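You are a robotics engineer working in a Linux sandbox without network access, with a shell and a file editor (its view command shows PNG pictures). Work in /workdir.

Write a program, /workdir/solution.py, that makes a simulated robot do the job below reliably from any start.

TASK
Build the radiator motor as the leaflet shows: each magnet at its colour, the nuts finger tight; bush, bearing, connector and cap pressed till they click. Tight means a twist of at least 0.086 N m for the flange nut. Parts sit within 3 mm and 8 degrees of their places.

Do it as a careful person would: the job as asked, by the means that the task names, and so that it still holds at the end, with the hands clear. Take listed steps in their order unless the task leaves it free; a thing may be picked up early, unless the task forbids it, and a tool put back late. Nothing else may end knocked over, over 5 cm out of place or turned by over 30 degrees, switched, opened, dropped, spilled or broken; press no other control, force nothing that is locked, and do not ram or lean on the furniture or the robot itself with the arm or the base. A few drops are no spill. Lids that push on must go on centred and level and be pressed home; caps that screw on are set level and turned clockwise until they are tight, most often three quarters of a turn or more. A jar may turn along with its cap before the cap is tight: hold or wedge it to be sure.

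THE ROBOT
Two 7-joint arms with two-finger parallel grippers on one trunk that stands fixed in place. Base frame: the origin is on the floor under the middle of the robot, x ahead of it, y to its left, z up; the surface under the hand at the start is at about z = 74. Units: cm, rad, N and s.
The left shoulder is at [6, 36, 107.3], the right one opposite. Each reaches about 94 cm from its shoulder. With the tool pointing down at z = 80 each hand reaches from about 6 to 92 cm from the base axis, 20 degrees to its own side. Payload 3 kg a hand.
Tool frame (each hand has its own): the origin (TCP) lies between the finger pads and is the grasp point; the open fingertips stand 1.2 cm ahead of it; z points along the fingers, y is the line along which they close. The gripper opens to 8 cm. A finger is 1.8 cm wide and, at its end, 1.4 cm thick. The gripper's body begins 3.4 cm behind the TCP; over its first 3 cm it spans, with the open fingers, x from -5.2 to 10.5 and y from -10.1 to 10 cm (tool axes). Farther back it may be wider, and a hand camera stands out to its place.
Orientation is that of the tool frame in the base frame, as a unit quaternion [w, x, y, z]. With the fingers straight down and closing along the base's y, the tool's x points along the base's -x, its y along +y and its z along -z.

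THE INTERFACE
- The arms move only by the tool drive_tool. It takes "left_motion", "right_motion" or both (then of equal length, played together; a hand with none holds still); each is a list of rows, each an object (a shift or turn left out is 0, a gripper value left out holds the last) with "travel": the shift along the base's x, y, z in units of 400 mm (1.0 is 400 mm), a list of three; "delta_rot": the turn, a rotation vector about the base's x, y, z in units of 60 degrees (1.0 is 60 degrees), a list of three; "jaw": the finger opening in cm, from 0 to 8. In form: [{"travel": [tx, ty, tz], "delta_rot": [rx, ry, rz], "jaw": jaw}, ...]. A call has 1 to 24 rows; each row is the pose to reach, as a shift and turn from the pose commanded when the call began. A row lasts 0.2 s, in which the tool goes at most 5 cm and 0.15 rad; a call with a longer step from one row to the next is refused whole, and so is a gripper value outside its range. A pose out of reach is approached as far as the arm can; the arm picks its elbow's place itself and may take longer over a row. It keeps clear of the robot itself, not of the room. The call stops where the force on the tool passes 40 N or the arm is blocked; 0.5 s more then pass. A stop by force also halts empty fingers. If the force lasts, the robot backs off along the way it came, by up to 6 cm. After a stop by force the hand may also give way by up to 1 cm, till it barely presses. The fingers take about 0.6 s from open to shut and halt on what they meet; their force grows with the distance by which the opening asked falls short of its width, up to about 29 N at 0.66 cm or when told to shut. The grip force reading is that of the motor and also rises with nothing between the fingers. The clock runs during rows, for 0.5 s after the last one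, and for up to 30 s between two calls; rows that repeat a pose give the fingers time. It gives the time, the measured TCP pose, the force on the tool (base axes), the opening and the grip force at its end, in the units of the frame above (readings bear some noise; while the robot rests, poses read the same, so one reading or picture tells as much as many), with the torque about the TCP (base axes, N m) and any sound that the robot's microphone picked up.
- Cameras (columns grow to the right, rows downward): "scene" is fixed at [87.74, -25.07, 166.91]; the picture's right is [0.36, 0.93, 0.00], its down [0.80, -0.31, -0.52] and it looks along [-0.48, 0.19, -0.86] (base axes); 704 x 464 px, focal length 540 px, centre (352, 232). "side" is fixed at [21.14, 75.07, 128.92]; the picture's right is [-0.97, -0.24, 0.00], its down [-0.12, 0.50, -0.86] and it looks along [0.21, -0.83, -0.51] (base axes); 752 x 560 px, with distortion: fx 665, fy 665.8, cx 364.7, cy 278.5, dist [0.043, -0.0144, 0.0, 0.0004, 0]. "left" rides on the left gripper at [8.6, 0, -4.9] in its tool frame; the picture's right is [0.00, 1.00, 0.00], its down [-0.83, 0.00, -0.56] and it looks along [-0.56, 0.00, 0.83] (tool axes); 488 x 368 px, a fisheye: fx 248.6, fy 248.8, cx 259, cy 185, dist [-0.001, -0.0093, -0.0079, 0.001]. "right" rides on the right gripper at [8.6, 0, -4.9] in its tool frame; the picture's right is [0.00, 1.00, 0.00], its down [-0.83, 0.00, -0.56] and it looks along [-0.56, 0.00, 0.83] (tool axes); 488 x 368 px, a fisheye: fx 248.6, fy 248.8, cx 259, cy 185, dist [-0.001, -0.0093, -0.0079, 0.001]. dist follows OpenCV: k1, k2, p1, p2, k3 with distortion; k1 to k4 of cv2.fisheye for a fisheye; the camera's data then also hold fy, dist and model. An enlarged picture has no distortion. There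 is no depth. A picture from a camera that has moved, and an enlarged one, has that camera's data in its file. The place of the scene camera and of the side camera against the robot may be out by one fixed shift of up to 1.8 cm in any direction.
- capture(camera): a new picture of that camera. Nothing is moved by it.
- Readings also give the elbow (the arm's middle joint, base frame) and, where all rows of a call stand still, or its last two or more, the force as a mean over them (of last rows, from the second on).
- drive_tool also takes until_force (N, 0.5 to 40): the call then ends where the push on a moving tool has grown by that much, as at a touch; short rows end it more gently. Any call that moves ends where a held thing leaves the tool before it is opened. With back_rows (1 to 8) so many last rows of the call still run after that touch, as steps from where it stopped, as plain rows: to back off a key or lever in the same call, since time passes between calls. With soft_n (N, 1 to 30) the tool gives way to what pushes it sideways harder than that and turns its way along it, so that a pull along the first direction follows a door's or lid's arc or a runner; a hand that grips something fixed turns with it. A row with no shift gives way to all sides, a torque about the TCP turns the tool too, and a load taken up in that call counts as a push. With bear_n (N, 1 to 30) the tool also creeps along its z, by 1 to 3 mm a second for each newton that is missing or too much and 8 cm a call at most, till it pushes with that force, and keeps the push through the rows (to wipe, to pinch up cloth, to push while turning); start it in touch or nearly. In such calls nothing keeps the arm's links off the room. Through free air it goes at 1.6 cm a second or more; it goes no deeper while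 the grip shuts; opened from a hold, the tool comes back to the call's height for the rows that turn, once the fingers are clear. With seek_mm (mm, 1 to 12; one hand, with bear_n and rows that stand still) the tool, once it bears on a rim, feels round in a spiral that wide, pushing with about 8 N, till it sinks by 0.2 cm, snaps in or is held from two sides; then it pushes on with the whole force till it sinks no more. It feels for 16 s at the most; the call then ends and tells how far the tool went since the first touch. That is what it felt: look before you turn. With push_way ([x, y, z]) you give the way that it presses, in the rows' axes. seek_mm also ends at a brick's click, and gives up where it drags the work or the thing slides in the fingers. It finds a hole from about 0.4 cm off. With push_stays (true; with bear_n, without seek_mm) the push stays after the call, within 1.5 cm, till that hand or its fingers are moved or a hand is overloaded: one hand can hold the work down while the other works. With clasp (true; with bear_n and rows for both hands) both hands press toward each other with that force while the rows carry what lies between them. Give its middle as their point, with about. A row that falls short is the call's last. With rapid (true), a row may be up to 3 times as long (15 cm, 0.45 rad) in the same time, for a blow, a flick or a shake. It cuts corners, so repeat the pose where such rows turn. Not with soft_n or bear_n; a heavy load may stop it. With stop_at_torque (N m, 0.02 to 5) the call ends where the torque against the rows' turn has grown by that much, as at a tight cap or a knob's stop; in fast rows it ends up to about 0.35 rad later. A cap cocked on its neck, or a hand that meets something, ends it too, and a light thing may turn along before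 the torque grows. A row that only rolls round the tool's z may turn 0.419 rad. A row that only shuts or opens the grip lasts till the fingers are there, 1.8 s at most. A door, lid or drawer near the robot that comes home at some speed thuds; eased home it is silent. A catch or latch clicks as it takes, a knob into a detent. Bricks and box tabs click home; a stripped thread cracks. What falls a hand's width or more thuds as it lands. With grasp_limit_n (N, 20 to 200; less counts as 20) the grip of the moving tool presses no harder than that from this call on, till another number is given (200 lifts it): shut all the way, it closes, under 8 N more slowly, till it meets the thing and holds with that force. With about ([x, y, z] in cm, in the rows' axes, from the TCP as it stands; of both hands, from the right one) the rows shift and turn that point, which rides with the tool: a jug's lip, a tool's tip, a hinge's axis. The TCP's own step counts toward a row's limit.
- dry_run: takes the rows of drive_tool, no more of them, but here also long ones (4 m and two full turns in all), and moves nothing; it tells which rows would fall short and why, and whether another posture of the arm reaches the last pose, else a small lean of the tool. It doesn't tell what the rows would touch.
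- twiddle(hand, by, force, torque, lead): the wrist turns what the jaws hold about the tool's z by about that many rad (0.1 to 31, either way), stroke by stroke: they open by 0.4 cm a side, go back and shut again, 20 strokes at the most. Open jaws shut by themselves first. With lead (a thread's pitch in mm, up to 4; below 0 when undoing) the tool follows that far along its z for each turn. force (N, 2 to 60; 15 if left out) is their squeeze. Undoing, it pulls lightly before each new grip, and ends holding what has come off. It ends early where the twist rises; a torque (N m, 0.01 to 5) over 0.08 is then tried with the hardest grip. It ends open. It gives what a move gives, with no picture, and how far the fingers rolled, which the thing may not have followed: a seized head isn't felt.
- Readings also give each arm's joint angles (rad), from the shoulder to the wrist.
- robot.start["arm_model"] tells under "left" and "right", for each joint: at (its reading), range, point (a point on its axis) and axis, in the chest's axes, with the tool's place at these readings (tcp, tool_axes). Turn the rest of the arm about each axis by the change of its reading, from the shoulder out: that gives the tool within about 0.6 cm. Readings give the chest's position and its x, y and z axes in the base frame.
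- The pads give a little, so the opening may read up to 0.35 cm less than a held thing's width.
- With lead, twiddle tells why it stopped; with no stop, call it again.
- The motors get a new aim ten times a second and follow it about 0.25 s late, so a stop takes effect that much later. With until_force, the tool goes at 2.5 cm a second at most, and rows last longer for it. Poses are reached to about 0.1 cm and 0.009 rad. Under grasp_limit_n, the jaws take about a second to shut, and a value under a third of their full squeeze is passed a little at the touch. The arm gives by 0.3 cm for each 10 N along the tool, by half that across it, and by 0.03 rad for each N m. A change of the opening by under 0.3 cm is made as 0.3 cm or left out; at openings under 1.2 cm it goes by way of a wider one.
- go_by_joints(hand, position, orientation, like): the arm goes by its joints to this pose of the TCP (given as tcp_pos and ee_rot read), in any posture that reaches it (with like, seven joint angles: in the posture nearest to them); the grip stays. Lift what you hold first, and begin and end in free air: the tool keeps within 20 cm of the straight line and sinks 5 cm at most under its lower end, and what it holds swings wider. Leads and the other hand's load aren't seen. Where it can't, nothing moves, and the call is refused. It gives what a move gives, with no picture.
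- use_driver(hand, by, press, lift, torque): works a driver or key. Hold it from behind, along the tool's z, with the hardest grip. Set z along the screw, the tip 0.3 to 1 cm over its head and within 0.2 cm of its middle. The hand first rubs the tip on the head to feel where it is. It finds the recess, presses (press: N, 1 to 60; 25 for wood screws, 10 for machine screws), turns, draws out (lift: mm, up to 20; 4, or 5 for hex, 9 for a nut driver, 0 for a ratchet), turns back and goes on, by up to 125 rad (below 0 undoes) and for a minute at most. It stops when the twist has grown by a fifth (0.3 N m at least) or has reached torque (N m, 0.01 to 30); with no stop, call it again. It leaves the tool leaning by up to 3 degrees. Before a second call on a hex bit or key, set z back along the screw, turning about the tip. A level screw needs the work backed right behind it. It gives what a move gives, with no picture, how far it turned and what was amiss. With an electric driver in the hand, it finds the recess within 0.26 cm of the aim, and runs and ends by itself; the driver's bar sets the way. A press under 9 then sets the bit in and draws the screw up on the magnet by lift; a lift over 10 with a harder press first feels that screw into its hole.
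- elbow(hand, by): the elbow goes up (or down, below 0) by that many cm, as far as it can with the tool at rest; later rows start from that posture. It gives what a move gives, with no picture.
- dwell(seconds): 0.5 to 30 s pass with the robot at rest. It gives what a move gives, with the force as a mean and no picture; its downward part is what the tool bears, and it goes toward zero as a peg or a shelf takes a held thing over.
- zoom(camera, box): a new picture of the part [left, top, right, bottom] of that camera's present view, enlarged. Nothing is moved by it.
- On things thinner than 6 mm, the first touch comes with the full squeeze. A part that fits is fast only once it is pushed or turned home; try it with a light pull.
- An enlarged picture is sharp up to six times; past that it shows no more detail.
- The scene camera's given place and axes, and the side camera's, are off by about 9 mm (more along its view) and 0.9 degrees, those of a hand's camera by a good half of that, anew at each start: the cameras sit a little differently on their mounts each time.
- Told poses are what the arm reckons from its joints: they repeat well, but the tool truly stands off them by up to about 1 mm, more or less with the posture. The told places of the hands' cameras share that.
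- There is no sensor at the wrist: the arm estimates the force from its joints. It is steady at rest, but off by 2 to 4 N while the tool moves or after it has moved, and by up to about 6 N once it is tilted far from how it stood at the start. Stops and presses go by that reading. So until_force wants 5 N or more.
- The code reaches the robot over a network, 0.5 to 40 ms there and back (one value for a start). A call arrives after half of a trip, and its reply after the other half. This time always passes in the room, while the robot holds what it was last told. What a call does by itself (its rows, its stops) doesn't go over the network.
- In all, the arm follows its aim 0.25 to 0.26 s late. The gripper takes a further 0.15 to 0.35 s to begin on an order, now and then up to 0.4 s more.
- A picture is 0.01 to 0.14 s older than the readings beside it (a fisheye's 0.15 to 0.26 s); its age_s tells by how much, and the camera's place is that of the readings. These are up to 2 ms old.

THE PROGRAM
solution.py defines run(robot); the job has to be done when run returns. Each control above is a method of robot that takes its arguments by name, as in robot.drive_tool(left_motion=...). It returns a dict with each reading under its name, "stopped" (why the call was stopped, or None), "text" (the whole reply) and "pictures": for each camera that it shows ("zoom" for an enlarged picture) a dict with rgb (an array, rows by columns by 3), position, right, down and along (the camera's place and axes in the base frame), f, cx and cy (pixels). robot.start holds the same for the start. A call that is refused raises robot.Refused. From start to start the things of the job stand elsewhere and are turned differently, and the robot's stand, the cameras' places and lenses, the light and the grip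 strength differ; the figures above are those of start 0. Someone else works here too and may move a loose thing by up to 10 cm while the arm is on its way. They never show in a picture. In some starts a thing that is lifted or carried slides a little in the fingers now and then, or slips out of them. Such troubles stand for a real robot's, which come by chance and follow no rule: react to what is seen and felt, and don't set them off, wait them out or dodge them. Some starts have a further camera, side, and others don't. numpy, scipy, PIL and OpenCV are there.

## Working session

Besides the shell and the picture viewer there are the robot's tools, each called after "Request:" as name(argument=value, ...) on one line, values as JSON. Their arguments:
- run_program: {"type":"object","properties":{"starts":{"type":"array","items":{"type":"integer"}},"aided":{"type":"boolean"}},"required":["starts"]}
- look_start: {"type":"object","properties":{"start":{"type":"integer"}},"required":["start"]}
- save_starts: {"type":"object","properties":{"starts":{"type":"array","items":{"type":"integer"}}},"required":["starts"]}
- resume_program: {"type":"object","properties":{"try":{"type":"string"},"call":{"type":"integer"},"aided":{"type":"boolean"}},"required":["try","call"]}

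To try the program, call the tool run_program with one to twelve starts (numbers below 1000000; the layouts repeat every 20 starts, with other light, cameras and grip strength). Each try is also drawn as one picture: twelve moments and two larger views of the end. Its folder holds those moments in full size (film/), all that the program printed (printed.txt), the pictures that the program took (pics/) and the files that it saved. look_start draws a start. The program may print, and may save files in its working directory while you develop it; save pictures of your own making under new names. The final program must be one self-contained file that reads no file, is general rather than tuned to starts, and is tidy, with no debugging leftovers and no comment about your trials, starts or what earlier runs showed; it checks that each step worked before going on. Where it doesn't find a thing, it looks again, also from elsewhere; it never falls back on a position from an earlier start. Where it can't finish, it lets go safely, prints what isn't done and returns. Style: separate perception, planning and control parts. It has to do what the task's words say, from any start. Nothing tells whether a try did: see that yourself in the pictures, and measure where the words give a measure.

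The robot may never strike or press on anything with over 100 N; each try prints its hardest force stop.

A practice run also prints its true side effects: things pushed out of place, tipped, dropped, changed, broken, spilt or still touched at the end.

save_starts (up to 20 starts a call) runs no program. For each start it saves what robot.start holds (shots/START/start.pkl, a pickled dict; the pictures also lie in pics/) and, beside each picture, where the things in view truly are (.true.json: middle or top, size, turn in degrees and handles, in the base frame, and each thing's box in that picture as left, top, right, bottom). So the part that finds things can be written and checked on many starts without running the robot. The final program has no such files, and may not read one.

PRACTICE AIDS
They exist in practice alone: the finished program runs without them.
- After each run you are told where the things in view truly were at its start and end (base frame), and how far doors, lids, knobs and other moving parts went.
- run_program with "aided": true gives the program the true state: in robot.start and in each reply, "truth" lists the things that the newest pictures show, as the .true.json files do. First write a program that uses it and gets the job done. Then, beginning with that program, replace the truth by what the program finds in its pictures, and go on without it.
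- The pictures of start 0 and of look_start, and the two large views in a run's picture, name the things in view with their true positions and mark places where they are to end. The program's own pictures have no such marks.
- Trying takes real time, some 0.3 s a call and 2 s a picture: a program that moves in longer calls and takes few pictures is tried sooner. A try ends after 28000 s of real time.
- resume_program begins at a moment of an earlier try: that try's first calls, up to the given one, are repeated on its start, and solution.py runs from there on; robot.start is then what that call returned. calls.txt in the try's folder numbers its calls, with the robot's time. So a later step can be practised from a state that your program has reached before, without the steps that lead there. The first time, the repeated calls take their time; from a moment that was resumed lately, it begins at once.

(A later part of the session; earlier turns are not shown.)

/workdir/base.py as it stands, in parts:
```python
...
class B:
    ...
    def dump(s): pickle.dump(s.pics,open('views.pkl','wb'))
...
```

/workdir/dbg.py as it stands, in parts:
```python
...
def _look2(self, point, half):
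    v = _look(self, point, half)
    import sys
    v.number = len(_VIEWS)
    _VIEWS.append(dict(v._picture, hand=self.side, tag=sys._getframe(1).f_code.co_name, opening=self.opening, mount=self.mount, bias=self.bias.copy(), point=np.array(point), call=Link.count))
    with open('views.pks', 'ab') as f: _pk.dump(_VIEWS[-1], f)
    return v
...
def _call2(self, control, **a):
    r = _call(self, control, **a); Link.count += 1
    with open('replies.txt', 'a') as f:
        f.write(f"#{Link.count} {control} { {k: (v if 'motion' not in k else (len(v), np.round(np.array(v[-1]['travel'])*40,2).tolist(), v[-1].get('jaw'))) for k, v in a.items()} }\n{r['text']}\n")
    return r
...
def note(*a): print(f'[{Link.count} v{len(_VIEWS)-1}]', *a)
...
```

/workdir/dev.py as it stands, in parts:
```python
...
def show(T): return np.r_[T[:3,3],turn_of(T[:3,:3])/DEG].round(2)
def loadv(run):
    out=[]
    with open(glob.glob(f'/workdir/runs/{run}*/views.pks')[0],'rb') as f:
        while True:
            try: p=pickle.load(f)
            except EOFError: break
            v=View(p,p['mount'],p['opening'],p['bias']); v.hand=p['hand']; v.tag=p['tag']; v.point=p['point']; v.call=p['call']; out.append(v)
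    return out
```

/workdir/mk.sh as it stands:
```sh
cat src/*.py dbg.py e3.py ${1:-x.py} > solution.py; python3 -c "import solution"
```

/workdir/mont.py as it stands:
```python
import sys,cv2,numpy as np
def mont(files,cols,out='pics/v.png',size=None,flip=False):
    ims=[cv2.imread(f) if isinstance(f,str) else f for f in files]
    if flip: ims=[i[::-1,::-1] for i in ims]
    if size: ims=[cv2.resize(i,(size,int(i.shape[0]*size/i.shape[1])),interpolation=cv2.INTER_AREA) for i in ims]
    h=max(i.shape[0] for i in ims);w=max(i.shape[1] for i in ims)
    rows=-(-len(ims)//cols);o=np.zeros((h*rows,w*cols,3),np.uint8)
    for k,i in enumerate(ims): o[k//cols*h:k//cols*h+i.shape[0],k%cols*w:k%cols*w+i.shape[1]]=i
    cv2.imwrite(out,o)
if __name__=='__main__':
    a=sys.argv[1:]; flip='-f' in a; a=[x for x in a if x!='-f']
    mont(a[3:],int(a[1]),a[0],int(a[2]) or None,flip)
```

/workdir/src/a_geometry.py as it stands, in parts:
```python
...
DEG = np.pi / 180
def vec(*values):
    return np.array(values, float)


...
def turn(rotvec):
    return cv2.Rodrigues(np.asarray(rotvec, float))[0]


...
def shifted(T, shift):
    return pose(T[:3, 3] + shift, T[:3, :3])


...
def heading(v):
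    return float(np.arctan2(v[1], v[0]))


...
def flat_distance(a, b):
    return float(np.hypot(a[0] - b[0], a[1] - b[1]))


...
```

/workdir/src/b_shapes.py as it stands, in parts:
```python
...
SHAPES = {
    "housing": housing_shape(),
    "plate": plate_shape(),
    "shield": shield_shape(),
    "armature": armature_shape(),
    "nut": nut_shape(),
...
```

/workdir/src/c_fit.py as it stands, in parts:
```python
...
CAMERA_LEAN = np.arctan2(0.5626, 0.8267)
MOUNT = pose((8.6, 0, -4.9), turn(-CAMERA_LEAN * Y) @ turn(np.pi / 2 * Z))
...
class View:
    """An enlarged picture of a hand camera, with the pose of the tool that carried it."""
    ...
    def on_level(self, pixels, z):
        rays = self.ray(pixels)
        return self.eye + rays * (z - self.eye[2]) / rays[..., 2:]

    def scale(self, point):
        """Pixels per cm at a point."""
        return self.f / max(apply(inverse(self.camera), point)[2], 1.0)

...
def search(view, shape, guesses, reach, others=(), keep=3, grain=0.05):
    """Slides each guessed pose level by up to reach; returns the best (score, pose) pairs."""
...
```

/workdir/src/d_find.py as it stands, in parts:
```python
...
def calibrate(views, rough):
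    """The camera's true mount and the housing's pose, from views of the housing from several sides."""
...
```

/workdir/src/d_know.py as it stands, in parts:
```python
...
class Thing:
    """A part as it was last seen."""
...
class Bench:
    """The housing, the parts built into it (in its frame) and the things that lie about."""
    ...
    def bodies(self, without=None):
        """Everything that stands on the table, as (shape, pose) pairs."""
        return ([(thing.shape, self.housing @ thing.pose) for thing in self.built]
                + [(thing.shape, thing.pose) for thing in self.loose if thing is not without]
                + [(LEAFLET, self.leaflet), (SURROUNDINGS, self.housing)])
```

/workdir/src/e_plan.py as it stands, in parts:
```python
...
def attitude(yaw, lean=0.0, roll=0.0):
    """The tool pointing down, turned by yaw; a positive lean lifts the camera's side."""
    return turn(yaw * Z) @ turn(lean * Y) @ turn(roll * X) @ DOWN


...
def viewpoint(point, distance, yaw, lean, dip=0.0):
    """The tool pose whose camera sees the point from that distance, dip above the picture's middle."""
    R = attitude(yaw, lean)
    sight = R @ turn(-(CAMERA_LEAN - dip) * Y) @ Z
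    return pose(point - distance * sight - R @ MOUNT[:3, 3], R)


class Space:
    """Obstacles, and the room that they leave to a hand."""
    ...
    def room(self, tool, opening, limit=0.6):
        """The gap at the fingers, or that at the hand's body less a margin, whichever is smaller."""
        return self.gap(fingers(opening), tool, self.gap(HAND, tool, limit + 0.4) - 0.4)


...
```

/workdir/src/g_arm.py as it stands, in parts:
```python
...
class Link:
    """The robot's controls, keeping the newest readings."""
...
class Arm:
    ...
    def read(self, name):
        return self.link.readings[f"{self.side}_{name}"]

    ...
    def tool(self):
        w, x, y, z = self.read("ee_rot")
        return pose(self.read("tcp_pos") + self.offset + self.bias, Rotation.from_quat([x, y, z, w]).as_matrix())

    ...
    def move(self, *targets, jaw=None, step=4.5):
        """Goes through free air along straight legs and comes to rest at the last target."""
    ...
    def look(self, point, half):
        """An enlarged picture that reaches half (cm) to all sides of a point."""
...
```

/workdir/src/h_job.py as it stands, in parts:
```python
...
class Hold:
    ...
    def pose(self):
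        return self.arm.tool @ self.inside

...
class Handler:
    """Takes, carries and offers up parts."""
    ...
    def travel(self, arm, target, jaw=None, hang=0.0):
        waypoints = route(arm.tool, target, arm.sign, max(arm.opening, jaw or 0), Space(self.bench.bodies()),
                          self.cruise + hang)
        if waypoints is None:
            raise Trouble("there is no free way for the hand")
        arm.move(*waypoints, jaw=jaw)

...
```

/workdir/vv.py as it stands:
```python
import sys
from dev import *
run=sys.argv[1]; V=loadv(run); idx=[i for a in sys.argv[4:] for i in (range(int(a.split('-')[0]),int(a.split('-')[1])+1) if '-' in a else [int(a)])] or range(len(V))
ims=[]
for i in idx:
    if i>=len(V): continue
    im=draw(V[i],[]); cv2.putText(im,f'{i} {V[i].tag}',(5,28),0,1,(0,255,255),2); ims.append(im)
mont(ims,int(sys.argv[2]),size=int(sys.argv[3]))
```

```bash
cd /workdir; head -22 runs/015_start0/printed.txt | cut -c1-190; python3 vv.py 015 7 220 0 7 9 10 11 12 13 14 15 16 17 18 20 21 22 24 25 26 27 28 29
```

```text
[4 v0] nut [ 0.04 -0.08  0.  ] 26.7 0.87 [-33.36   0.76  -1.06]
[5 v0] 0.1 724.6 ['fingers rolled: 0.035', 'strokes: 2'] [] the twist at the wrist rose to the torque asked for
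[6 v1] nut [ 0.05 -0.09  0.01] 21.9 0.86 [-38.29   0.82  -0.77]
[7 v1] 0.1 736.3 ['fingers rolled: 0.035', 'strokes: 2'] [] the twist at the wrist rose to the torque asked for
[8 v2] nut [ 0.08 -0.11  0.01] 18.4 0.85 [-42.31   0.77  -0.54]
[9 v2] 0.13 748.0 ['fingers rolled: 0.035', 'strokes: 2'] [] the twist at the wrist rose to the torque asked for
[10 v3] nut [ 0.06 -0.09  0.01] 17.4 0.86 [-46.57   0.84  -0.36]
[11 v3] 0.16 788.0 ['fingers rolled: 1.955', 'strokes: 6'] [] the twist at the wrist rose to the torque asked for
[12 v4] nut [0.07 0.01 0.  ] 10.4 0.87 [5.96 0.55 0.37]
[13 v4] 0.2 814.4 ['fingers rolled: 3.002', 'strokes: 4'] [] None
[14 v5] nut [0.06 0.03 0.  ] 10.3 0.88 [13.45  0.7   0.89]
[15 v5] 0.3 834.1 ['fingers rolled: 3.002', 'strokes: 3'] [] None
[16 v6] nut [ 0.05 -0.08  0.  ] 10.8 0.86 [-38.43   0.8    0.21]
[17 v6] 0.5 849.9 ['fingers rolled: 3.002', 'strokes: 2'] [] None
[18 v7] nut [-0.04 -0.12  0.  ] 10.6 0.84 [-90.98   0.97  -0.49]
[21 v8] top [ 43.09 -47.52  74.09  -0.     0.    -5.98] 0.51
[24 v9] two [ 43.09 -47.53  74.08   0.    -0.    -5.99] 0.59
[27 v9] at grasp True [-0.05 -0.02 -0.04] [-1.  -0.3  1.2] [24.01 -0.   -0.  ]
[28 v9] shut 2.67 27.3 [-0.9 -0.6  1. ]
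[30 v10] held [ 0.03  0.01 -0.07  0.35 -4.86  0.02] [-0.09  0.   -0.08] 0.5
[31 v11] motor [52.11 -1.87 75.09 -0.18 -0.43  0.  ] 0.56 [ 0.  0. -0.]
[35 v11] offered [0.34 0.18 0.01] [ 0.03 -0.05  0.97]
```

View /workdir/pics/v.png

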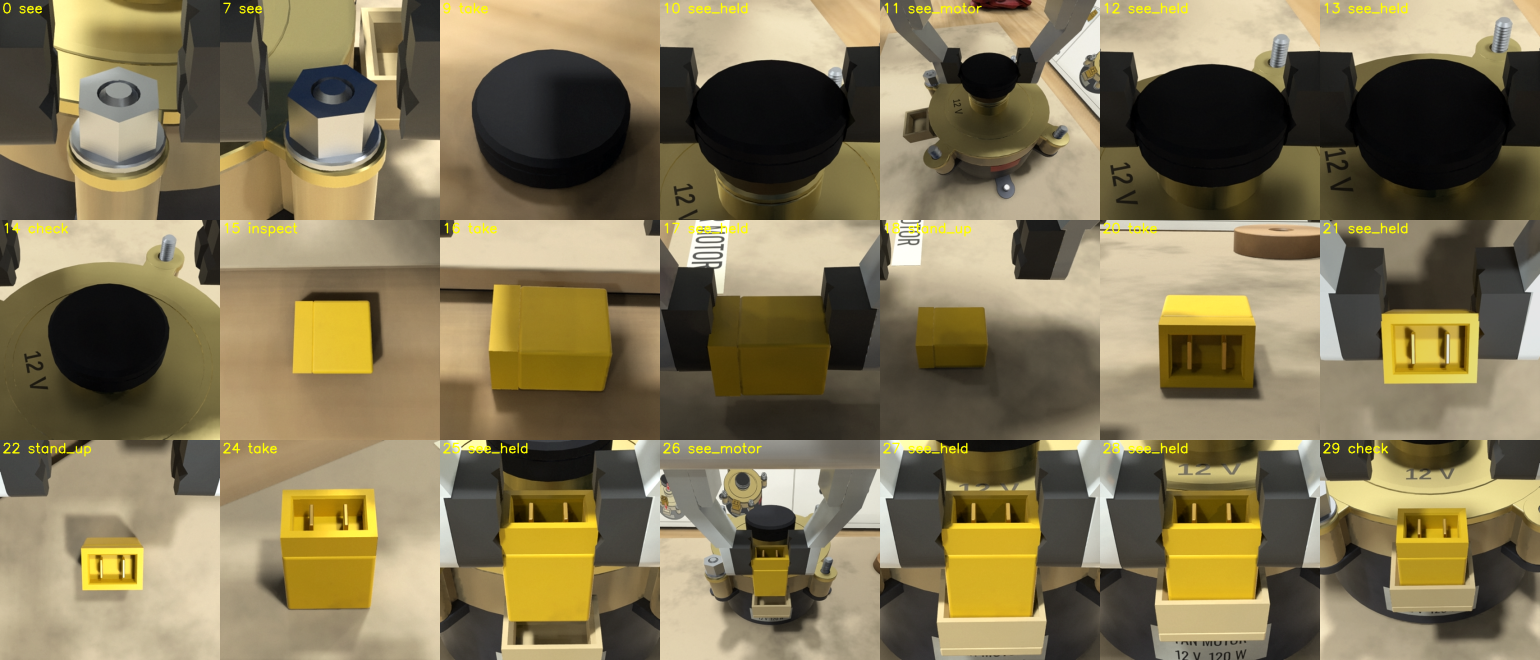

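```bash
cd /workdir && grep -A22 "^#2[789] " runs/015_start0/replies.txt | grep "^#\|^t:\|right_opening\|right_grasp\|right_tcp\|heard" | cut -c1-150
cat e1.py | head -40
```

```text
#27 drive_tool {'right_motion': (3, [0.01, 0.06, -1.14], None), 'until_force': 8}
t: 863.0
right_tcp_pos: [43.13, -47.62, 75.48]
right_opening: 4.95
right_grasp_force: 0.0
#28 drive_tool {'right_motion': (2, [0.0, 0.0, 0.0], 0.0)}
t: 865.2
right_tcp_pos: [43.14, -47.62, 75.48]
right_opening: 2.67
right_grasp_force: 27.3
#29 drive_tool {'right_motion': (22, [9.01, 45.72, 9.12], None)}
t: 870.9
right_tcp_pos: [52.08, -1.87, 84.6]
right_opening: 3.83
right_grasp_force: 29.8
#30 zoom {'camera': 'right', 'box': [195.83213618561942, 208.27690298318672, 323.4186581568465, 335.86342495441386]}
def run(robot):
    b=B(robot)
    b.go('left',[45,30,105],DOWN)
    P=np.array([48,-15,98.])
    R=Rz(-90)@Ry(-50)@DOWN
    b.go('left',np.array([46,28,104.])-R@np.array([8.6,0,-4.9]),R)
    print(b.last['left_tcp_pos'])
    for yaw,jaw in ((0,8),(90,8),(90,2),(45,2)):
        b.go('right',P,Rz(yaw)@DOWN,jaw); b.last=robot.dwell(seconds=1)
        pic=b.look('left',P+[-2,0,8],16,'hand'); pic['other']=b.pose('right')
    b.go('left',[45,30,105],DOWN)
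    for h,P in (('right',[46,-12]),('left',[44,14])):
        b.go(h,P+[84],DOWN,0); b.go(h,P+[77],DOWN,0)
        pic=b.look(h,b.pose(h)[0],3,'tip'); print('camera offset',(pic['position']-pic['tcp']-pic['R']@[8.6,0,-4.9]).round(2))
        for k in range(9):
            b.last=robot.drive_tool(**{h+'_motion':[dict(travel=[0,0,-(.5 if k==0 else .1)/40])]}); print(b.last[h+'_tcp_pos'][2],b.last[h+'_force'][2],end=' | ')
        b.go(h,P+[84],DOWN,0); b.go(h,[45,35 if h=='left' else -35,105],DOWN,8)
    b.dump()
```

```bash
cd /workdir && df -h . | tail -1; du -sh runs; python3 - <<'E'
s=open('dbg.py').read()
s=s.replace("_VIEWS.append(dict(v._picture, hand","_VIEWS.append(dict(v._picture, rgb=cv2.imencode('.png',v._picture['rgb'])[1], truth=Link.last.get('truth'), hand")
s=s.replace("Link.count += 1\n","Link.count += 1; Link.last = r\n")
open('dbg.py','w').write(s)
s=open('dev.py').read()
s=s.replace("            v=View(p,p['mount']","            if p['rgb'].ndim<3: p['rgb']=cv2.imdecode(p['rgb'],1)\n            v=View(p,p['mount']").replace("v.call=p['call'];","v.call=p['call']; v.truth=p.get('truth');")
open('dev.py','w').write(s)
E
cat > x.py <<'E'
import pickle
def park(arm): return pose((42,arm.sign*42,104),attitude(0))
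def downview(x,y,z): return viewpoint(vec(x,y,75),z-75,0,26*DEG,CAMERA_LEAN-26*DEG)
def overview(arm):
    arm.move(downview(50,0,116)); return arm.look(vec(50,0,75),30)
def calib(arm,rough):
    H=rough[:3,3]+3*Z; views=[]
    for yaw,lean,d in ((0,34,26),(-45,5,22),(45,-5,22),(135,5,22)):
        arm.move(viewpoint(H,d,-arm.sign*yaw*DEG,lean*DEG)); views.append(arm.look(H,8.5))
    arm.mount,T,m=calibrate(views,rough); note(arm.side,show(T),np.round(m,2)); return T
def tile(h,arm,x,y):
    T=downview(x,y,108); sp=Space(h.bench.bodies())
    while sp.room(T,8)<0.6: T=shifted(T,2*Z)
    h.travel(arm,T); return arm.look(vec(x,y,75),17)
def top(h,arm,p,yaw):
    R=attitude(yaw); T=pose(p+4.2*R[:,0]-R@MOUNT[:3,3],R); T[2,3]=h.cruise+(2 if p[2]>77 else 0); return T
def run(robot):
    h=Handler(Link(robot)); L,R=h.arms
    for a in (R,L): a.move(pose((*a.tool[:2,3],106),a.tool[:3,:3]),park(a))
    v=overview(L); g=v.rgb.mean(2); r=int(4*v.scale(vec(50,0,78)))
    d=cv2.blur(g,(2*r,2*r))/cv2.blur(g,(5*r,5*r)); P=v.on_level(np.stack(np.meshgrid(np.arange(488),np.arange(488)),-1),77)
    d[(abs(P[...,0]-50)>8)|(abs(P[...,1])>13)]=9; c=P.reshape(-1,3)[d.argmin()]
    rough=search(v,SHAPES['housing'],[pose((c[0],c[1],74.9),turn(a*DEG*Z)) for a in range(-12,13,3)],2.5,keep=1,grain=.1)[0][1]
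    TL=calib(L,rough); L.move(shifted(L.tool,8*Z),park(L)); overview(R); TR=calib(R,rough); R.move(shifted(R.tool,8*Z),park(R))
    L.bias=(TR-TL)[:3,3]; H=pose(TR[:3,3],turn(heading(TL[:3,0]+TR[:3,0])*Z))
    b=h.bench=Bench(H,H@pose((13,0,-.9))); pickle.dump((L.mount,R.mount,L.bias,H),open('cal.pkl','wb'))
    things={}
    for arm,tiles in ((L,((38,38),(63,38),(63,8),(38,8))),(R,((38,-20),(67,-20),(67,-47),(38,-47)))):
        for x,y in tiles:
            tile(h,arm,x,y)
            for t in Link.last['truth']:
                if not any(flat_distance(t['centre'],k)<0.5 for k in things): things[tuple(t['centre'])]=t
        h.travel(arm,park(arm))
    pickle.dump(list(things.values()),open('things.pkl','wb')); note(len(things))
    things=[t for t in things.values() if 'shell' not in t['name'] and max(t['size'])<14]
    for t in things:
        if 'armature' in t['name']: b.loose.append(Thing('armature',pose(vec(*t['centre'])-3.5*Z)))
    sp=Space(b.bodies()); rng=np.random.default_rng(int(H[0,3]*100))
    for arm in (L,R):
        for t in sorted([t for t in things if (t['centre'][1]>H[1,3]+3)==(arm is L)],key=lambda t:t['centre'][1]):
            p=vec(*t['centre']); big=max(t['size'])>7
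            for yaw in rng.permutation(np.arange(-60,61,20))*DEG-arm.sign*.4:
                A=top(h,arm,p,yaw); B=pose((p[0],p[1],t['foot_top_z'][1]+4.2),attitude(yaw))
                if min(sp.room(A,4),sp.room(B,4))>=0.6:
                    try: h.travel(arm,A,jaw=4); arm.look(p,8.5 if big else 6.5); h.travel(arm,B); arm.look(p,np.linalg.norm(t['size'])/2+1.2)
                    except Trouble as e: note(t['name'],e)
                    break
        h.travel(arm,park(arm))
E
sh mk.sh
```

```text
/dev/vda        252G  1.9G   80G   3% /
373M	runs
```

Request:
run_program(starts=[20,21,22,23,24,25,26,27,28,29], aided=true)

```text
start 20: the program ran to its end; ended at 168 s after 107 calls; force stops 0; side effects: none; picture: runs/016_start20/film.png
truly, at the start (base frame, cm): red field magnet middle [43.3, 31.3, 76.3], turned 77.0 degrees; blue field magnet middle [40.6, 22.5, 76.3], turned -90.0 degrees; red field magnet middle [32.8, 13.8, 74.7], turned 10.0 degrees; blue field magnet middle [31.9, 20.0, 75.4], turned -147.0 degrees; rewound armature middle [33.7, -7.0, 77.5], turned -2.0 degrees; brush plate middle [54.5, 13.5, 75.7], turned -90.0 degrees; carbon brush middle [57.2, -32.5, 75.4], turned -75.0 degrees; carbon brush middle [34.4, -0.4, 75.1], turned 177.0 degrees; carbon brush middle [63.6, -17.1, 75.4], turned -68.0 degrees; carbon brush middle [53.6, -22.2, 75.4], turned 164.0 degrees; nylon spacer middle [31.3, -32.4, 74.3], turned -118.0 degrees; motor end shield middle [59.5, 30.0, 75.7], turned -64.0 degrees; bronze bush middle [37.6, -40.8, 74.5], turned 112.0 degrees; shaft bearing middle [63.8, -29.0, 75.3], turned 56.0 degrees; flange nut middle [39.1, -18.0, 75.3], turned -90.0 degrees; flange nut middle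 [30.8, -19.7, 74.4], turned 4.0 degrees
truly, at the end (base frame, cm): red field magnet middle [43.3, 31.3, 76.3], turned 77.0 degrees; blue field magnet middle [40.6, 22.5, 76.3], turned -90.0 degrees; red field magnet middle [32.8, 13.8, 74.7], turned 10.0 degrees; blue field magnet middle [31.9, 20.0, 75.4], turned -147.0 degrees; rewound armature middle [33.7, -7.0, 77.5], turned -2.0 degrees; brush plate middle [54.5, 13.5, 75.7], turned -90.0 degrees; carbon brush middle [57.2, -32.5, 75.4], turned -75.0 degrees; carbon brush middle [34.4, -0.4, 75.1], turned 177.0 degrees; carbon brush middle [63.6, -17.1, 75.4], turned -68.0 degrees; carbon brush middle [53.6, -22.2, 75.4], turned 164.0 degrees; nylon spacer middle [31.3, -32.4, 74.3], turned -118.0 degrees; motor end shield middle [59.5, 30.0, 75.7], turned -64.0 degrees; bronze bush middle [37.6, -40.8, 74.5], turned 112.0 degrees; shaft bearing middle [63.8, -29.0, 75.3], turned 56.0 degrees; flange nut middle [39.1, -18.0, 75.3], turned -90.0 degrees; flange nut middle [30.8, -19.7, 74.4], turned 4.0 degrees
[12 v4] left [52.13 -2.02 74.89 -0.06 -0.03  0.  ] [0.71 0.74 0.74 0.71]
[24 v9] right [51.98 -2.   74.8  -0.1   0.07  0.11] [0.73 0.75 0.76 0.75]
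[44 v17] 16

start 21: the program crashed; ended at 179 s after 110 calls; force stops 0; side effects: none; picture: runs/016_start21/film.png
truly, at the start (base frame, cm): red field magnet middle [41.6, 30.5, 76.3], turned -37.0 degrees; blue field magnet middle [35.6, 22.5, 76.3], turned -90.0 degrees; red field magnet middle [30.8, 14.7, 76.3], turned 112.0 degrees; blue field magnet middle [26.5, 20.7, 75.4], turned -10.0 degrees; rewound armature middle [65.9, -33.1, 77.5], turned 79.0 degrees; brush plate middle [45.7, 13.1, 75.7], turned -105.0 degrees; carbon brush middle [46.6, -21.2, 75.4], turned -11.0 degrees; carbon brush middle [28.4, -19.8, 74.5], turned -161.0 degrees; carbon brush middle [32.7, -2.3, 75.4], turned 109.0 degrees; carbon brush middle [52.9, -38.2, 75.1], turned 114.0 degrees; nylon spacer middle [26.3, -35.9, 74.3], turned -115.0 degrees; motor end shield middle [59.1, 28.4, 75.7], turned -75.0 degrees; bronze bush middle [56.4, -28.7, 75.4], turned -54.0 degrees; shaft bearing middle [27.5, -15.9, 74.4], turned -128.0 degrees; flange nut middle [34.1, -18.0, 75.3], turned -90.0 degrees; flange nut middle [30.4, -24.0, 75.3], turned -34.0 degrees
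truly, at the end (base frame, cm): red field magnet middle [41.6, 30.5, 76.3], turned -37.0 degrees; blue field magnet middle [35.6, 22.5, 76.3], turned -90.0 degrees; red field magnet middle [30.8, 14.7, 76.3], turned 112.0 degrees; blue field magnet middle [26.5, 20.7, 75.4], turned -10.0 degrees; rewound armature middle [65.9, -33.1, 77.5], turned 79.0 degrees; brush plate middle [45.7, 13.1, 75.7], turned -105.0 degrees; carbon brush middle [46.6, -21.2, 75.4], turned -11.0 degrees; carbon brush middle [28.4, -19.8, 74.5], turned -161.0 degrees; carbon brush middle [32.7, -2.3, 75.4], turned 109.0 degrees; carbon brush middle [52.9, -38.2, 75.1], turned 114.0 degrees; nylon spacer middle [26.3, -35.9, 74.3], turned -115.0 degrees; motor end shield middle [59.1, 28.4, 75.7], turned -75.0 degrees; bronze bush middle [56.4, -28.7, 75.4], turned -54.0 degrees; shaft bearing middle [27.5, -15.9, 74.4], turned -128.0 degrees; flange nut middle [34.1, -18.0, 75.3], turned -90.0 degrees; flange nut middle [30.4, -24.0, 75.3], turned -34.0 degrees
[12 v4] left [47.12 -1.97 74.78 -0.04  0.03  0.01] [0.72 0.74 0.73 0.71]
[24 v9] right [47.1  -2.04 75.07  0.02 -0.04 -0.  ] [0.75 0.77 0.76 0.74]
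[44 v17] 16
[77 v31] nylon spacer the right arm fell short by 1.6 cm and 0.00 rad
Traceback (most recent call last):
  File "solution.py", line 1331, in run
    h.travel(arm,park(arm))
    ~~~~~~~~^^^^^^^^^^^^^^^
  File "solution.py", line 1118, in travel
    arm.move(*waypoints, jaw=jaw)
    ~~~~~~~~^^^^^^^^^^^^^^^^^^^^^
  File "solution.py", line 1020, in move
    raise Trouble(f"the {self.side} arm was stopped: {stopped}")
<run_path>.Trouble: the right arm was stopped: stopped in row 12 (right hand): the arm was blocked; the commanded pose is now the measured one

start 22: the program ran to its end; ended at 160 s after 110 calls; force stops 0; side effects: none; picture: runs/016_start22/film.png
truly, at the start (base frame, cm): red field magnet middle [46.1, 31.7, 76.3], turned 81.0 degrees; blue field magnet middle [40.6, 22.5, 76.3], turned -90.0 degrees; red field magnet middle [40.6, 10.5, 76.3], turned -90.0 degrees; blue field magnet middle [32.4, 11.7, 74.6], turned -16.0 degrees; rewound armature middle [33.6, 0.6, 77.5], turned -64.0 degrees; brush plate middle [54.5, 13.5, 75.7], turned -90.0 degrees; carbon brush middle [38.8, -37.0, 75.4], turned -77.0 degrees; carbon brush middle [50.2, -35.1, 75.4], turned 90.0 degrees; carbon brush middle [51.0, -21.5, 75.4], turned 133.0 degrees; carbon brush middle [43.9, -15.4, 75.4], turned 19.0 degrees; nylon spacer middle [32.0, -44.9, 74.3], turned 117.0 degrees; motor end shield middle [63.0, 27.6, 75.7], turned 152.0 degrees; bronze bush middle [42.8, -21.7, 75.4], turned -89.0 degrees; shaft bearing middle [48.5, -42.1, 74.4], turned -125.0 degrees; flange nut middle [39.1, -18.0, 75.3], turned -90.0 degrees; flange nut middle [31.8, -19.0, 74.4], turned 136.0 degrees
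truly, at the end (base frame, cm): red field magnet middle [46.1, 31.7, 76.3], turned 81.0 degrees; blue field magnet middle [40.6, 22.5, 76.3], turned -90.0 degrees; red field magnet middle [40.6, 10.5, 76.3], turned -90.0 degrees; blue field magnet middle [32.4, 11.7, 74.6], turned -16.0 degrees; rewound armature middle [33.6, 0.6, 77.5], turned -64.0 degrees; brush plate middle [54.5, 13.5, 75.7], turned -90.0 degrees; carbon brush middle [38.8, -37.0, 75.4], turned -77.0 degrees; carbon brush middle [50.2, -35.1, 75.4], turned 90.0 degrees; carbon brush middle [51.0, -21.5, 75.4], turned 133.0 degrees; carbon brush middle [43.9, -15.4, 75.4], turned 19.0 degrees; nylon spacer middle [32.0, -44.9, 74.3], turned 117.0 degrees; motor end shield middle [63.0, 27.6, 75.7], turned 152.0 degrees; bronze bush middle [42.8, -21.7, 75.4], turned -89.0 degrees; shaft bearing middle [48.5, -42.1, 74.4], turned -125.0 degrees; flange nut middle [39.1, -18.0, 75.3], turned -90.0 degrees; flange nut middle [31.8, -19.0, 74.4], turned 136.0 degrees
[12 v4] left [52.03 -1.97 74.83  0.02  0.1  -0.07] [0.73 0.73 0.73 0.7 ]
[24 v9] right [52.17 -1.94 74.97 -0.04  0.13  0.01] [0.76 0.76 0.77 0.76]
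[44 v17] 16

start 23: the program crashed; ended at 169 s after 108 calls; force stops 0; side effects: none; picture: runs/016_start23/film.png
truly, at the start (base frame, cm): red field magnet middle [41.0, 34.7, 76.3], turned -164.0 degrees; blue field magnet middle [35.6, 27.5, 76.3], turned -90.0 degrees; red field magnet middle [32.7, 10.7, 76.3], turned 42.0 degrees; blue field magnet middle [27.2, 23.7, 75.4], turned -79.0 degrees; rewound armature middle [51.1, -13.0, 78.4], turned -90.0 degrees; brush plate middle [52.4, 17.3, 75.7], turned 94.0 degrees; carbon brush middle [27.4, -18.2, 74.5], turned -119.0 degrees; carbon brush middle [28.3, 5.0, 74.5], turned 139.0 degrees; carbon brush middle [57.0, -20.4, 75.4], turned 48.0 degrees; carbon brush middle [35.0, -36.1, 74.5], turned -176.0 degrees; nylon spacer middle [59.3, -36.3, 74.3], turned -64.0 degrees; motor end shield middle [58.1, 33.8, 75.7], turned 77.0 degrees; bronze bush middle [66.9, -28.7, 74.5], turned -168.0 degrees; shaft bearing middle [44.7, -26.2, 75.3], turned -176.0 degrees; flange nut middle [34.1, -13.0, 75.3], turned -90.0 degrees; flange nut middle [32.9, -19.4, 75.3], turned 38.0 degrees
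truly, at the end (base frame, cm): red field magnet middle [41.0, 34.7, 76.3], turned -164.0 degrees; blue field magnet middle [35.6, 27.5, 76.3], turned -90.0 degrees; red field magnet middle [32.7, 10.7, 76.3], turned 42.0 degrees; blue field magnet middle [27.2, 23.7, 75.4], turned -79.0 degrees; rewound armature middle [51.1, -13.0, 78.4], turned -90.0 degrees; brush plate middle [52.4, 17.3, 75.7], turned 94.0 degrees; carbon brush middle [27.4, -18.2, 74.5], turned -119.0 degrees; carbon brush middle [28.3, 5.0, 74.5], turned 139.0 degrees; carbon brush middle [57.0, -20.4, 75.4], turned 48.0 degrees; carbon brush middle [35.0, -36.1, 74.5], turned -176.0 degrees; nylon spacer middle [59.3, -36.3, 74.3], turned -64.0 degrees; motor end shield middle [58.1, 33.8, 75.7], turned 77.0 degrees; bronze bush middle [66.9, -28.7, 74.5], turned -168.0 degrees; shaft bearing middle [44.7, -26.2, 75.3], turned -176.0 degrees; flange nut middle [34.1, -13.0, 75.3], turned -90.0 degrees; flange nut middle [32.9, -19.4, 75.3], turned 38.0 degrees
[12 v4] left [47.02  3.02 74.79  0.04  0.07 -0.04] [0.7  0.74 0.72 0.7 ]
[24 v9] right [47.22  2.98 74.93  0.06  0.02 -0.14] [0.76 0.77 0.77 0.75]
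[44 v17] 16
[56 v22] blue field magnet the left arm fell short by 3.6 cm and 0.01 rad
[107 v46] carbon brush the right arm fell short by 4.0 cm and 0.07 rad
Traceback (most recent call last):
  File "solution.py", line 1331, in run
    h.travel(arm,park(arm))
    ~~~~~~~~^^^^^^^^^^^^^^^
  File "solution.py", line 1118, in travel
    arm.move(*waypoints, jaw=jaw)
    ~~~~~~~~^^^^^^^^^^^^^^^^^^^^^
  File "solution.py", line 1020, in move
    raise Trouble(f"the {self.side} arm was stopped: {stopped}")
<run_path>.Trouble: the right arm was stopped: stopped in row 9 (right hand): the arm was blocked (forearm on something outside); the commanded pose is now the measured one

start 24: the program crashed; ended at 140 s after 95 calls; force stops 0; side effects: none; picture: runs/016_start24/film.png
truly, at the start (base frame, cm): red field magnet middle [30.6, 36.1, 76.3], turned -70.0 degrees; blue field magnet middle [35.6, 27.5, 76.3], turned -90.0 degrees; red field magnet middle [31.0, 6.5, 76.3], turned -30.0 degrees; blue field magnet middle [28.5, 25.3, 75.0], turned 20.0 degrees; rewound armature middle [51.8, -39.8, 77.5], turned -11.0 degrees; brush plate middle [47.8, 18.3, 75.7], turned -7.0 degrees; carbon brush middle [27.0, -7.7, 74.5], turned 94.0 degrees; carbon brush middle [66.4, -19.8, 74.5], turned 138.0 degrees; carbon brush middle [28.3, -27.3, 74.5], turned -111.0 degrees; carbon brush middle [34.3, -16.8, 75.4], turned 55.0 degrees; nylon spacer middle [40.3, -23.8, 75.2], turned 116.0 degrees; motor end shield middle [53.3, 36.0, 75.7], turned -19.0 degrees; bronze bush middle [30.7, -18.7, 75.4], turned 155.0 degrees; shaft bearing middle [32.4, -5.0, 75.3], turned -149.0 degrees; flange nut middle [34.1, -13.0, 75.3], turned -90.0 degrees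; flange nut middle [26.5, -19.8, 74.4], turned 57.0 degrees
truly, at the end (base frame, cm): red field magnet middle [30.6, 36.1, 76.3], turned -70.0 degrees; blue field magnet middle [35.6, 27.5, 76.3], turned -90.0 degrees; red field magnet middle [31.0, 6.5, 76.3], turned -30.0 degrees; blue field magnet middle [28.5, 25.3, 75.0], turned 20.0 degrees; rewound armature middle [51.8, -39.8, 77.5], turned -11.0 degrees; brush plate middle [47.8, 18.3, 75.7], turned -7.0 degrees; carbon brush middle [27.0, -7.7, 74.5], turned 94.0 degrees; carbon brush middle [66.4, -19.8, 74.5], turned 138.0 degrees; carbon brush middle [28.3, -27.3, 74.5], turned -111.0 degrees; carbon brush middle [34.3, -16.8, 75.4], turned 55.0 degrees; nylon spacer middle [40.3, -23.8, 75.2], turned 116.0 degrees; motor end shield middle [53.3, 36.0, 75.7], turned -19.0 degrees; bronze bush middle [30.7, -18.7, 75.4], turned 155.0 degrees; shaft bearing middle [32.4, -5.0, 75.3], turned -149.0 degrees; flange nut middle [34.1, -13.0, 75.3], turned -90.0 degrees; flange nut middle [26.5, -19.8, 74.4], turned 57.0 degrees
[12 v4] left [47.16  2.97 74.88 -0.02 -0.03  0.04] [0.65 0.72 0.7  0.67]
[24 v9] right [47.    3.12 74.97  0.01 -0.13  0.39] [0.75 0.77 0.77 0.75]
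[44 v17] 16
[70 v28] red field magnet the left arm fell short by 4.5 cm and 0.00 rad
[79 v31] carbon brush the right arm fell short by 7.5 cm and 0.01 rad
[81 v31] nylon spacer the right arm fell short by 4.7 cm and 0.43 rad
[83 v31] flange nut the right arm fell short by 6.1 cm and 0.04 rad
[85 v31] bronze bush the right arm fell short by 2.8 cm and 0.38 rad
[87 v31] carbon brush the right arm fell short by 5.9 cm and 0.03 rad
[89 v31] flange nut the right arm fell short by 11.4 cm and 0.67 rad
[91 v31] carbon brush the right arm fell short by 19.2 cm and 1.02 rad
[93 v31] shaft bearing the right arm fell short by 14.2 cm and 0.73 rad
Traceback (most recent call last):
  File "solution.py", line 1331, in run
    h.travel(arm,park(arm))
    ~~~~~~~~^^^^^^^^^^^^^^^
  File "solution.py", line 1118, in travel
    arm.move(*waypoints, jaw=jaw)
    ~~~~~~~~^^^^^^^^^^^^^^^^^^^^^
  File "solution.py", line 1025, in move
    raise Trouble(f"the {self.side} arm fell short by {distance:.1f} cm and {angle:.2f} rad")
<run_path>.Trouble: the right arm fell short by 22.0 cm and 0.34 rad

start 25: the program ran to its end; ended at 160 s after 106 calls; force stops 0; side effects: none; picture: runs/016_start25/film.png
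truly, at the start (base frame, cm): red field magnet middle [51.7, 40.7, 75.4], turned 74.0 degrees; blue field magnet middle [40.6, 22.5, 76.3], turned -90.0 degrees; red field magnet middle [32.0, 13.6, 75.4], turned 63.0 degrees; blue field magnet middle [40.6, 16.5, 76.3], turned -90.0 degrees; rewound armature middle [40.3, 1.1, 78.4], turned 112.0 degrees; brush plate middle [54.5, 13.5, 75.7], turned -90.0 degrees; carbon brush middle [58.0, -39.4, 74.5], turned 6.0 degrees; carbon brush middle [31.6, -26.9, 74.5], turned 10.0 degrees; carbon brush middle [49.5, -41.6, 74.5], turned 90.0 degrees; carbon brush middle [39.9, -40.3, 74.5], turned 48.0 degrees; nylon spacer middle [49.5, -46.7, 74.3], turned 175.0 degrees; motor end shield middle [39.2, 36.3, 75.4], turned -132.0 degrees; bronze bush middle [38.5, -46.8, 74.5], turned 109.0 degrees; shaft bearing middle [36.2, -7.8, 75.3], turned 136.0 degrees; flange nut middle [39.1, -18.0, 75.3], turned -90.0 degrees; flange nut middle [32.0, -19.5, 74.4], turned 143.0 degrees
truly, at the end (base frame, cm): red field magnet middle [51.7, 40.7, 75.4], turned 74.0 degrees; blue field magnet middle [40.6, 22.5, 76.3], turned -90.0 degrees; red field magnet middle [32.0, 13.6, 75.4], turned 63.0 degrees; blue field magnet middle [40.6, 16.5, 76.3], turned -90.0 degrees; rewound armature middle [40.3, 1.1, 78.4], turned 112.0 degrees; brush plate middle [54.5, 13.5, 75.7], turned -90.0 degrees; carbon brush middle [58.0, -39.4, 74.5], turned 6.0 degrees; carbon brush middle [31.6, -26.9, 74.5], turned 10.0 degrees; carbon brush middle [49.5, -41.6, 74.5], turned 90.0 degrees; carbon brush middle [39.9, -40.3, 74.5], turned 48.0 degrees; nylon spacer middle [49.5, -46.7, 74.3], turned 175.0 degrees; motor end shield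 middle [39.2, 36.3, 75.4], turned -132.0 degrees; bronze bush middle [38.5, -46.8, 74.5], turned 109.0 degrees; shaft bearing middle [36.2, -7.8, 75.3], turned 136.0 degrees; flange nut middle [39.1, -18.0, 75.3], turned -90.0 degrees; flange nut middle [32.0, -19.5, 74.4], turned 143.0 degrees
[12 v4] left [52.03 -1.98 74.79  0.05  0.08  0.13] [0.73 0.76 0.72 0.7 ]
[24 v9] right [52.14 -1.95 74.97 -0.02  0.05  0.27] [0.74 0.77 0.77 0.74]
[44 v17] 16
[93 v40] carbon brush the right arm fell short by 7.7 cm and 0.01 rad

start 26: the program ran to its end; ended at 160 s after 102 calls; force stops 0; side effects: none; picture: runs/016_start26/film.png
truly, at the start (base frame, cm): red field magnet middle [36.5, 31.0, 75.4], turned -16.0 degrees; blue field magnet middle [40.6, 12.5, 76.3], turned -90.0 degrees; red field magnet middle [30.3, 1.6, 75.4], turned -177.0 degrees; blue field magnet middle [36.4, 6.8, 76.3], turned 89.0 degrees; rewound armature middle [37.0, -13.6, 78.4], turned -65.0 degrees; brush plate middle [58.8, 5.2, 75.7], turned 90.0 degrees; carbon brush middle [35.9, -50.7, 74.5], turned -94.0 degrees; carbon brush middle [64.7, -32.1, 75.1], turned 170.0 degrees; carbon brush middle [73.7, -40.9, 74.5], turned -13.0 degrees; carbon brush middle [60.0, -32.7, 75.4], turned 18.0 degrees; nylon spacer middle [61.3, -51.1, 74.3], turned -30.0 degrees; motor end shield middle [58.7, 19.9, 75.7], turned -14.0 degrees; bronze bush middle [61.8, -55.4, 74.5], turned 141.0 degrees; shaft bearing middle [32.9, -34.0, 74.4], turned 94.0 degrees; flange nut middle [39.1, -28.0, 75.3], turned -90.0 degrees; flange nut middle [51.4, -31.4, 75.3], turned -172.0 degrees
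truly, at the end (base frame, cm): red field magnet middle [36.5, 31.0, 75.4], turned -16.0 degrees; blue field magnet middle [40.6, 12.5, 76.3], turned -90.0 degrees; red field magnet middle [30.3, 1.6, 75.4], turned -177.0 degrees; blue field magnet middle [36.4, 6.8, 76.3], turned 89.0 degrees; rewound armature middle [37.0, -13.6, 78.4], turned -65.0 degrees; brush plate middle [58.8, 5.2, 75.7], turned 90.0 degrees; carbon brush middle [35.9, -50.7, 74.5], turned -94.0 degrees; carbon brush middle [64.7, -32.1, 75.1], turned 170.0 degrees; carbon brush middle [73.7, -40.9, 74.5], turned -13.0 degrees; carbon brush middle [60.0, -32.7, 75.4], turned 18.0 degrees; nylon spacer middle [61.3, -51.1, 74.3], turned -30.0 degrees; motor end shield middle [58.7, 19.9, 75.7], turned -14.0 degrees; bronze bush middle [61.8, -55.4, 74.5], turned 141.0 degrees; shaft bearing middle [32.9, -34.0, 74.4], turned 94.0 degrees; flange nut middle [39.1, -28.0, 75.3], turned -90.0 degrees; flange nut middle [51.4, -31.4, 75.3], turned -172.0 degrees
[12 v4] left [ 52.18 -12.03  74.84  -0.06  -0.05  -0.2 ] [0.69 0.71 0.67 0.65]
[24 v9] right [ 52.04 -11.99  74.98  -0.11   0.02  -0.07] [0.69 0.72 0.72 0.71]
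[44 v17] 16

start 27: the program crashed; ended at 66 s after 39 calls; force stops 0; side effects: none; picture: runs/016_start27/film.png
truly, at the start (base frame, cm): red field magnet middle [30.8, 45.1, 76.0], turned -169.0 degrees; blue field magnet middle [35.6, 32.5, 76.3], turned -90.0 degrees; red field magnet middle [26.7, 21.8, 75.4], turned 140.0 degrees; blue field magnet middle [32.4, 22.6, 76.3], turned 28.0 degrees; rewound armature middle [51.1, -8.0, 78.4], turned -90.0 degrees; brush plate middle [49.5, 23.5, 75.7], turned -90.0 degrees; carbon brush middle [30.2, -25.0, 75.4], turned 76.0 degrees; carbon brush middle [56.7, -27.2, 75.4], turned -174.0 degrees; carbon brush middle [26.9, -4.7, 74.5], turned -179.0 degrees; carbon brush middle [37.8, -21.3, 75.4], turned 6.0 degrees; nylon spacer middle [42.4, -12.4, 75.2], turned -109.0 degrees; motor end shield middle [53.6, 39.0, 75.7], turned -63.0 degrees; bronze bush middle [58.2, -12.7, 75.4], turned 171.0 degrees; shaft bearing middle [26.9, -0.5, 74.4], turned 80.0 degrees; flange nut middle [34.1, -8.0, 75.3], turned -90.0 degrees; flange nut middle [30.9, -14.1, 75.3], turned 154.0 degrees
truly, at the end (base frame, cm): red field magnet middle [30.8, 45.1, 76.0], turned -169.0 degrees; blue field magnet middle [35.6, 32.5, 76.3], turned -90.0 degrees; red field magnet middle [26.7, 21.8, 75.4], turned 140.0 degrees; blue field magnet middle [32.4, 22.6, 76.3], turned 28.0 degrees; rewound armature middle [51.1, -8.0, 78.4], turned -90.0 degrees; brush plate middle [49.5, 23.5, 75.7], turned -90.0 degrees; carbon brush middle [30.2, -25.0, 75.4], turned 76.0 degrees; carbon brush middle [56.7, -27.2, 75.4], turned -174.0 degrees; carbon brush middle [26.9, -4.7, 74.5], turned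 -179.0 degrees; carbon brush middle [37.8, -21.3, 75.4], turned 6.0 degrees; nylon spacer middle [42.4, -12.4, 75.2], turned -109.0 degrees; motor end shield middle [53.6, 39.0, 75.7], turned -63.0 degrees; bronze bush middle [58.2, -12.7, 75.4], turned 171.0 degrees; shaft bearing middle [26.9, -0.5, 74.4], turned 80.0 degrees; flange nut middle [34.1, -8.0, 75.3], turned -90.0 degrees; flange nut middle [30.9, -14.1, 75.3], turned 154.0 degrees
[12 v4] left [47.13  7.98 74.87 -0.03 -0.03 -0.08] [0.62 0.72 0.7  0.67]
[24 v9] right [47.1   8.01 74.95  0.08 -0.07  0.08] [0.69 0.71 0.72 0.71]
Traceback (most recent call last):
  File "solution.py", line 1313, in run
    tile(h,arm,x,y)
    ~~~~^^^^^^^^^^^
  File "solution.py", line 1297, in tile
    h.travel(arm,T); return arm.look(vec(x,y,75),17)
    ~~~~~~~~^^^^^^^
  File "solution.py", line 1117, in travel
    raise Trouble("there is no free way for the hand")
<run_path>.Trouble: there is no free way for the hand

start 28: the program ran to its end; ended at 167 s after 104 calls; force stops 0; side effects: none; picture: runs/016_start28/film.png
truly, at the start (base frame, cm): red field magnet middle [46.7, 32.2, 76.3], turned 63.0 degrees; blue field magnet middle [35.6, 27.5, 76.3], turned -90.0 degrees; red field magnet middle [31.0, 9.0, 76.3], turned -173.0 degrees; blue field magnet middle [26.5, 28.7, 75.4], turned 12.0 degrees; rewound armature middle [53.5, -19.3, 78.4], turned 38.0 degrees; brush plate middle [49.1, 20.8, 75.7], turned -126.0 degrees; carbon brush middle [44.3, -16.6, 75.4], turned 12.0 degrees; carbon brush middle [43.6, -38.3, 74.5], turned -122.0 degrees; carbon brush middle [26.5, -22.5, 74.5], turned -110.0 degrees; carbon brush middle [27.3, -38.0, 74.5], turned 172.0 degrees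; nylon spacer middle [36.9, -37.3, 74.3], turned 136.0 degrees; motor end shield middle [44.9, 42.1, 75.3], turned -90.0 degrees; bronze bush middle [53.0, -37.3, 74.5], turned 8.0 degrees; shaft bearing middle [68.4, -25.2, 74.4], turned -120.0 degrees; flange nut middle [34.1, -13.0, 75.3], turned -90.0 degrees; flange nut middle [27.3, -16.5, 74.4], turned 24.0 degrees
truly, at the end (base frame, cm): red field magnet middle [46.7, 32.2, 76.3], turned 63.0 degrees; blue field magnet middle [35.6, 27.5, 76.3], turned -90.0 degrees; red field magnet middle [31.0, 9.0, 76.3], turned -173.0 degrees; blue field magnet middle [26.5, 28.7, 75.4], turned 12.0 degrees; rewound armature middle [53.5, -19.3, 78.4], turned 38.0 degrees; brush plate middle [49.1, 20.8, 75.7], turned -126.0 degrees; carbon brush middle [44.3, -16.6, 75.4], turned 12.0 degrees; carbon brush middle [43.6, -38.3, 74.5], turned -122.0 degrees; carbon brush middle [26.5, -22.5, 74.5], turned -110.0 degrees; carbon brush middle [27.3, -38.0, 74.5], turned 172.0 degrees; nylon spacer middle [36.9, -37.3, 74.3], turned 136.0 degrees; motor end shield middle [44.9, 42.1, 75.3], turned -90.0 degrees; bronze bush middle [53.0, -37.3, 74.5], turned 8.0 degrees; shaft bearing middle [68.4, -25.2, 74.4], turned -120.0 degrees; flange nut middle [34.1, -13.0, 75.3], turned -90.0 degrees; flange nut middle [27.3, -16.5, 74.4], turned 24.0 degrees
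[12 v4] left [47.24  3.05 74.89 -0.05 -0.07  0.82] [0.23 0.21 0.22 0.21]
[24 v9] right [47.06  3.11 74.99 -0.02  0.11 -0.28] [0.65 0.69 0.69 0.7 ]
[44 v17] 16
[61 v24] blue field magnet the left arm fell short by 7.2 cm and 0.03 rad
[76 v30] carbon brush the right arm fell short by 2.8 cm and 0.00 rad
[78 v30] nylon spacer the right arm fell short by 3.4 cm and 0.00 rad
[80 v30] bronze bush the right arm fell short by 21.6 cm and 0.70 rad

start 29: the program ran to its end; ended at 162 s after 106 calls; force stops 0; side effects: none; picture: runs/016_start29/film.png
truly, at the start (base frame, cm): red field magnet middle [43.3, 31.5, 76.3], turned 9.0 degrees; blue field magnet middle [40.6, 22.5, 76.3], turned -90.0 degrees; red field magnet middle [35.9, 2.7, 76.3], turned -68.0 degrees; blue field magnet middle [40.2, 11.6, 76.3], turned -111.0 degrees; rewound armature middle [62.7, -43.7, 77.5], turned -105.0 degrees; brush plate middle [54.5, 13.5, 75.7], turned -90.0 degrees; carbon brush middle [51.5, -28.4, 75.4], turned 32.0 degrees; carbon brush middle [67.9, -22.5, 74.5], turned 22.0 degrees; carbon brush middle [49.1, -42.6, 74.5], turned -105.0 degrees; carbon brush middle [51.6, -20.2, 75.4], turned -111.0 degrees; motor end shield middle [57.1, 29.0, 75.7], turned -179.0 degrees; bronze bush middle [32.8, -27.9, 74.5], turned -16.0 degrees; shaft bearing middle [31.0, -16.9, 74.4], turned -159.0 degrees; flange nut middle [39.1, -18.0, 75.3], turned -90.0 degrees; flange nut middle [40.9, -24.5, 75.3], turned 107.0 degrees; flange nut middle [46.3, -30.6, 75.3], turned 178.0 degrees
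truly, at the end (base frame, cm): red field magnet middle [43.3, 31.5, 76.3], turned 9.0 degrees; blue field magnet middle [40.6, 22.5, 76.3], turned -90.0 degrees; red field magnet middle [35.9, 2.7, 76.3], turned -68.0 degrees; blue field magnet middle [40.2, 11.6, 76.3], turned -111.0 degrees; rewound armature middle [62.7, -43.7, 77.5], turned -105.0 degrees; brush plate middle [54.5, 13.5, 75.7], turned -90.0 degrees; carbon brush middle [51.5, -28.4, 75.4], turned 32.0 degrees; carbon brush middle [67.9, -22.5, 74.5], turned 22.0 degrees; carbon brush middle [49.1, -42.6, 74.5], turned -105.0 degrees; carbon brush middle [51.6, -20.2, 75.4], turned -111.0 degrees; motor end shield middle [57.1, 29.0, 75.7], turned -179.0 degrees; bronze bush middle [32.8, -27.9, 74.5], turned -16.0 degrees; shaft bearing middle [31.0, -16.9, 74.4], turned -159.0 degrees; flange nut middle [39.1, -18.0, 75.3], turned -90.0 degrees; flange nut middle [40.9, -24.5, 75.3], turned 107.0 degrees; flange nut middle [46.3, -30.6, 75.3], turned 178.0 degrees
[12 v4] left [52.13 -1.97 74.81 -0.07  0.    0.09] [0.73 0.74 0.71 0.7 ]
[24 v9] right [52.14 -2.07 74.95 -0.11 -0.1  -0.04] [0.76 0.78 0.77 0.75]
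[44 v17] 17
[89 v38] bronze bush the right arm fell short by 7.4 cm and 0.00 rad
```

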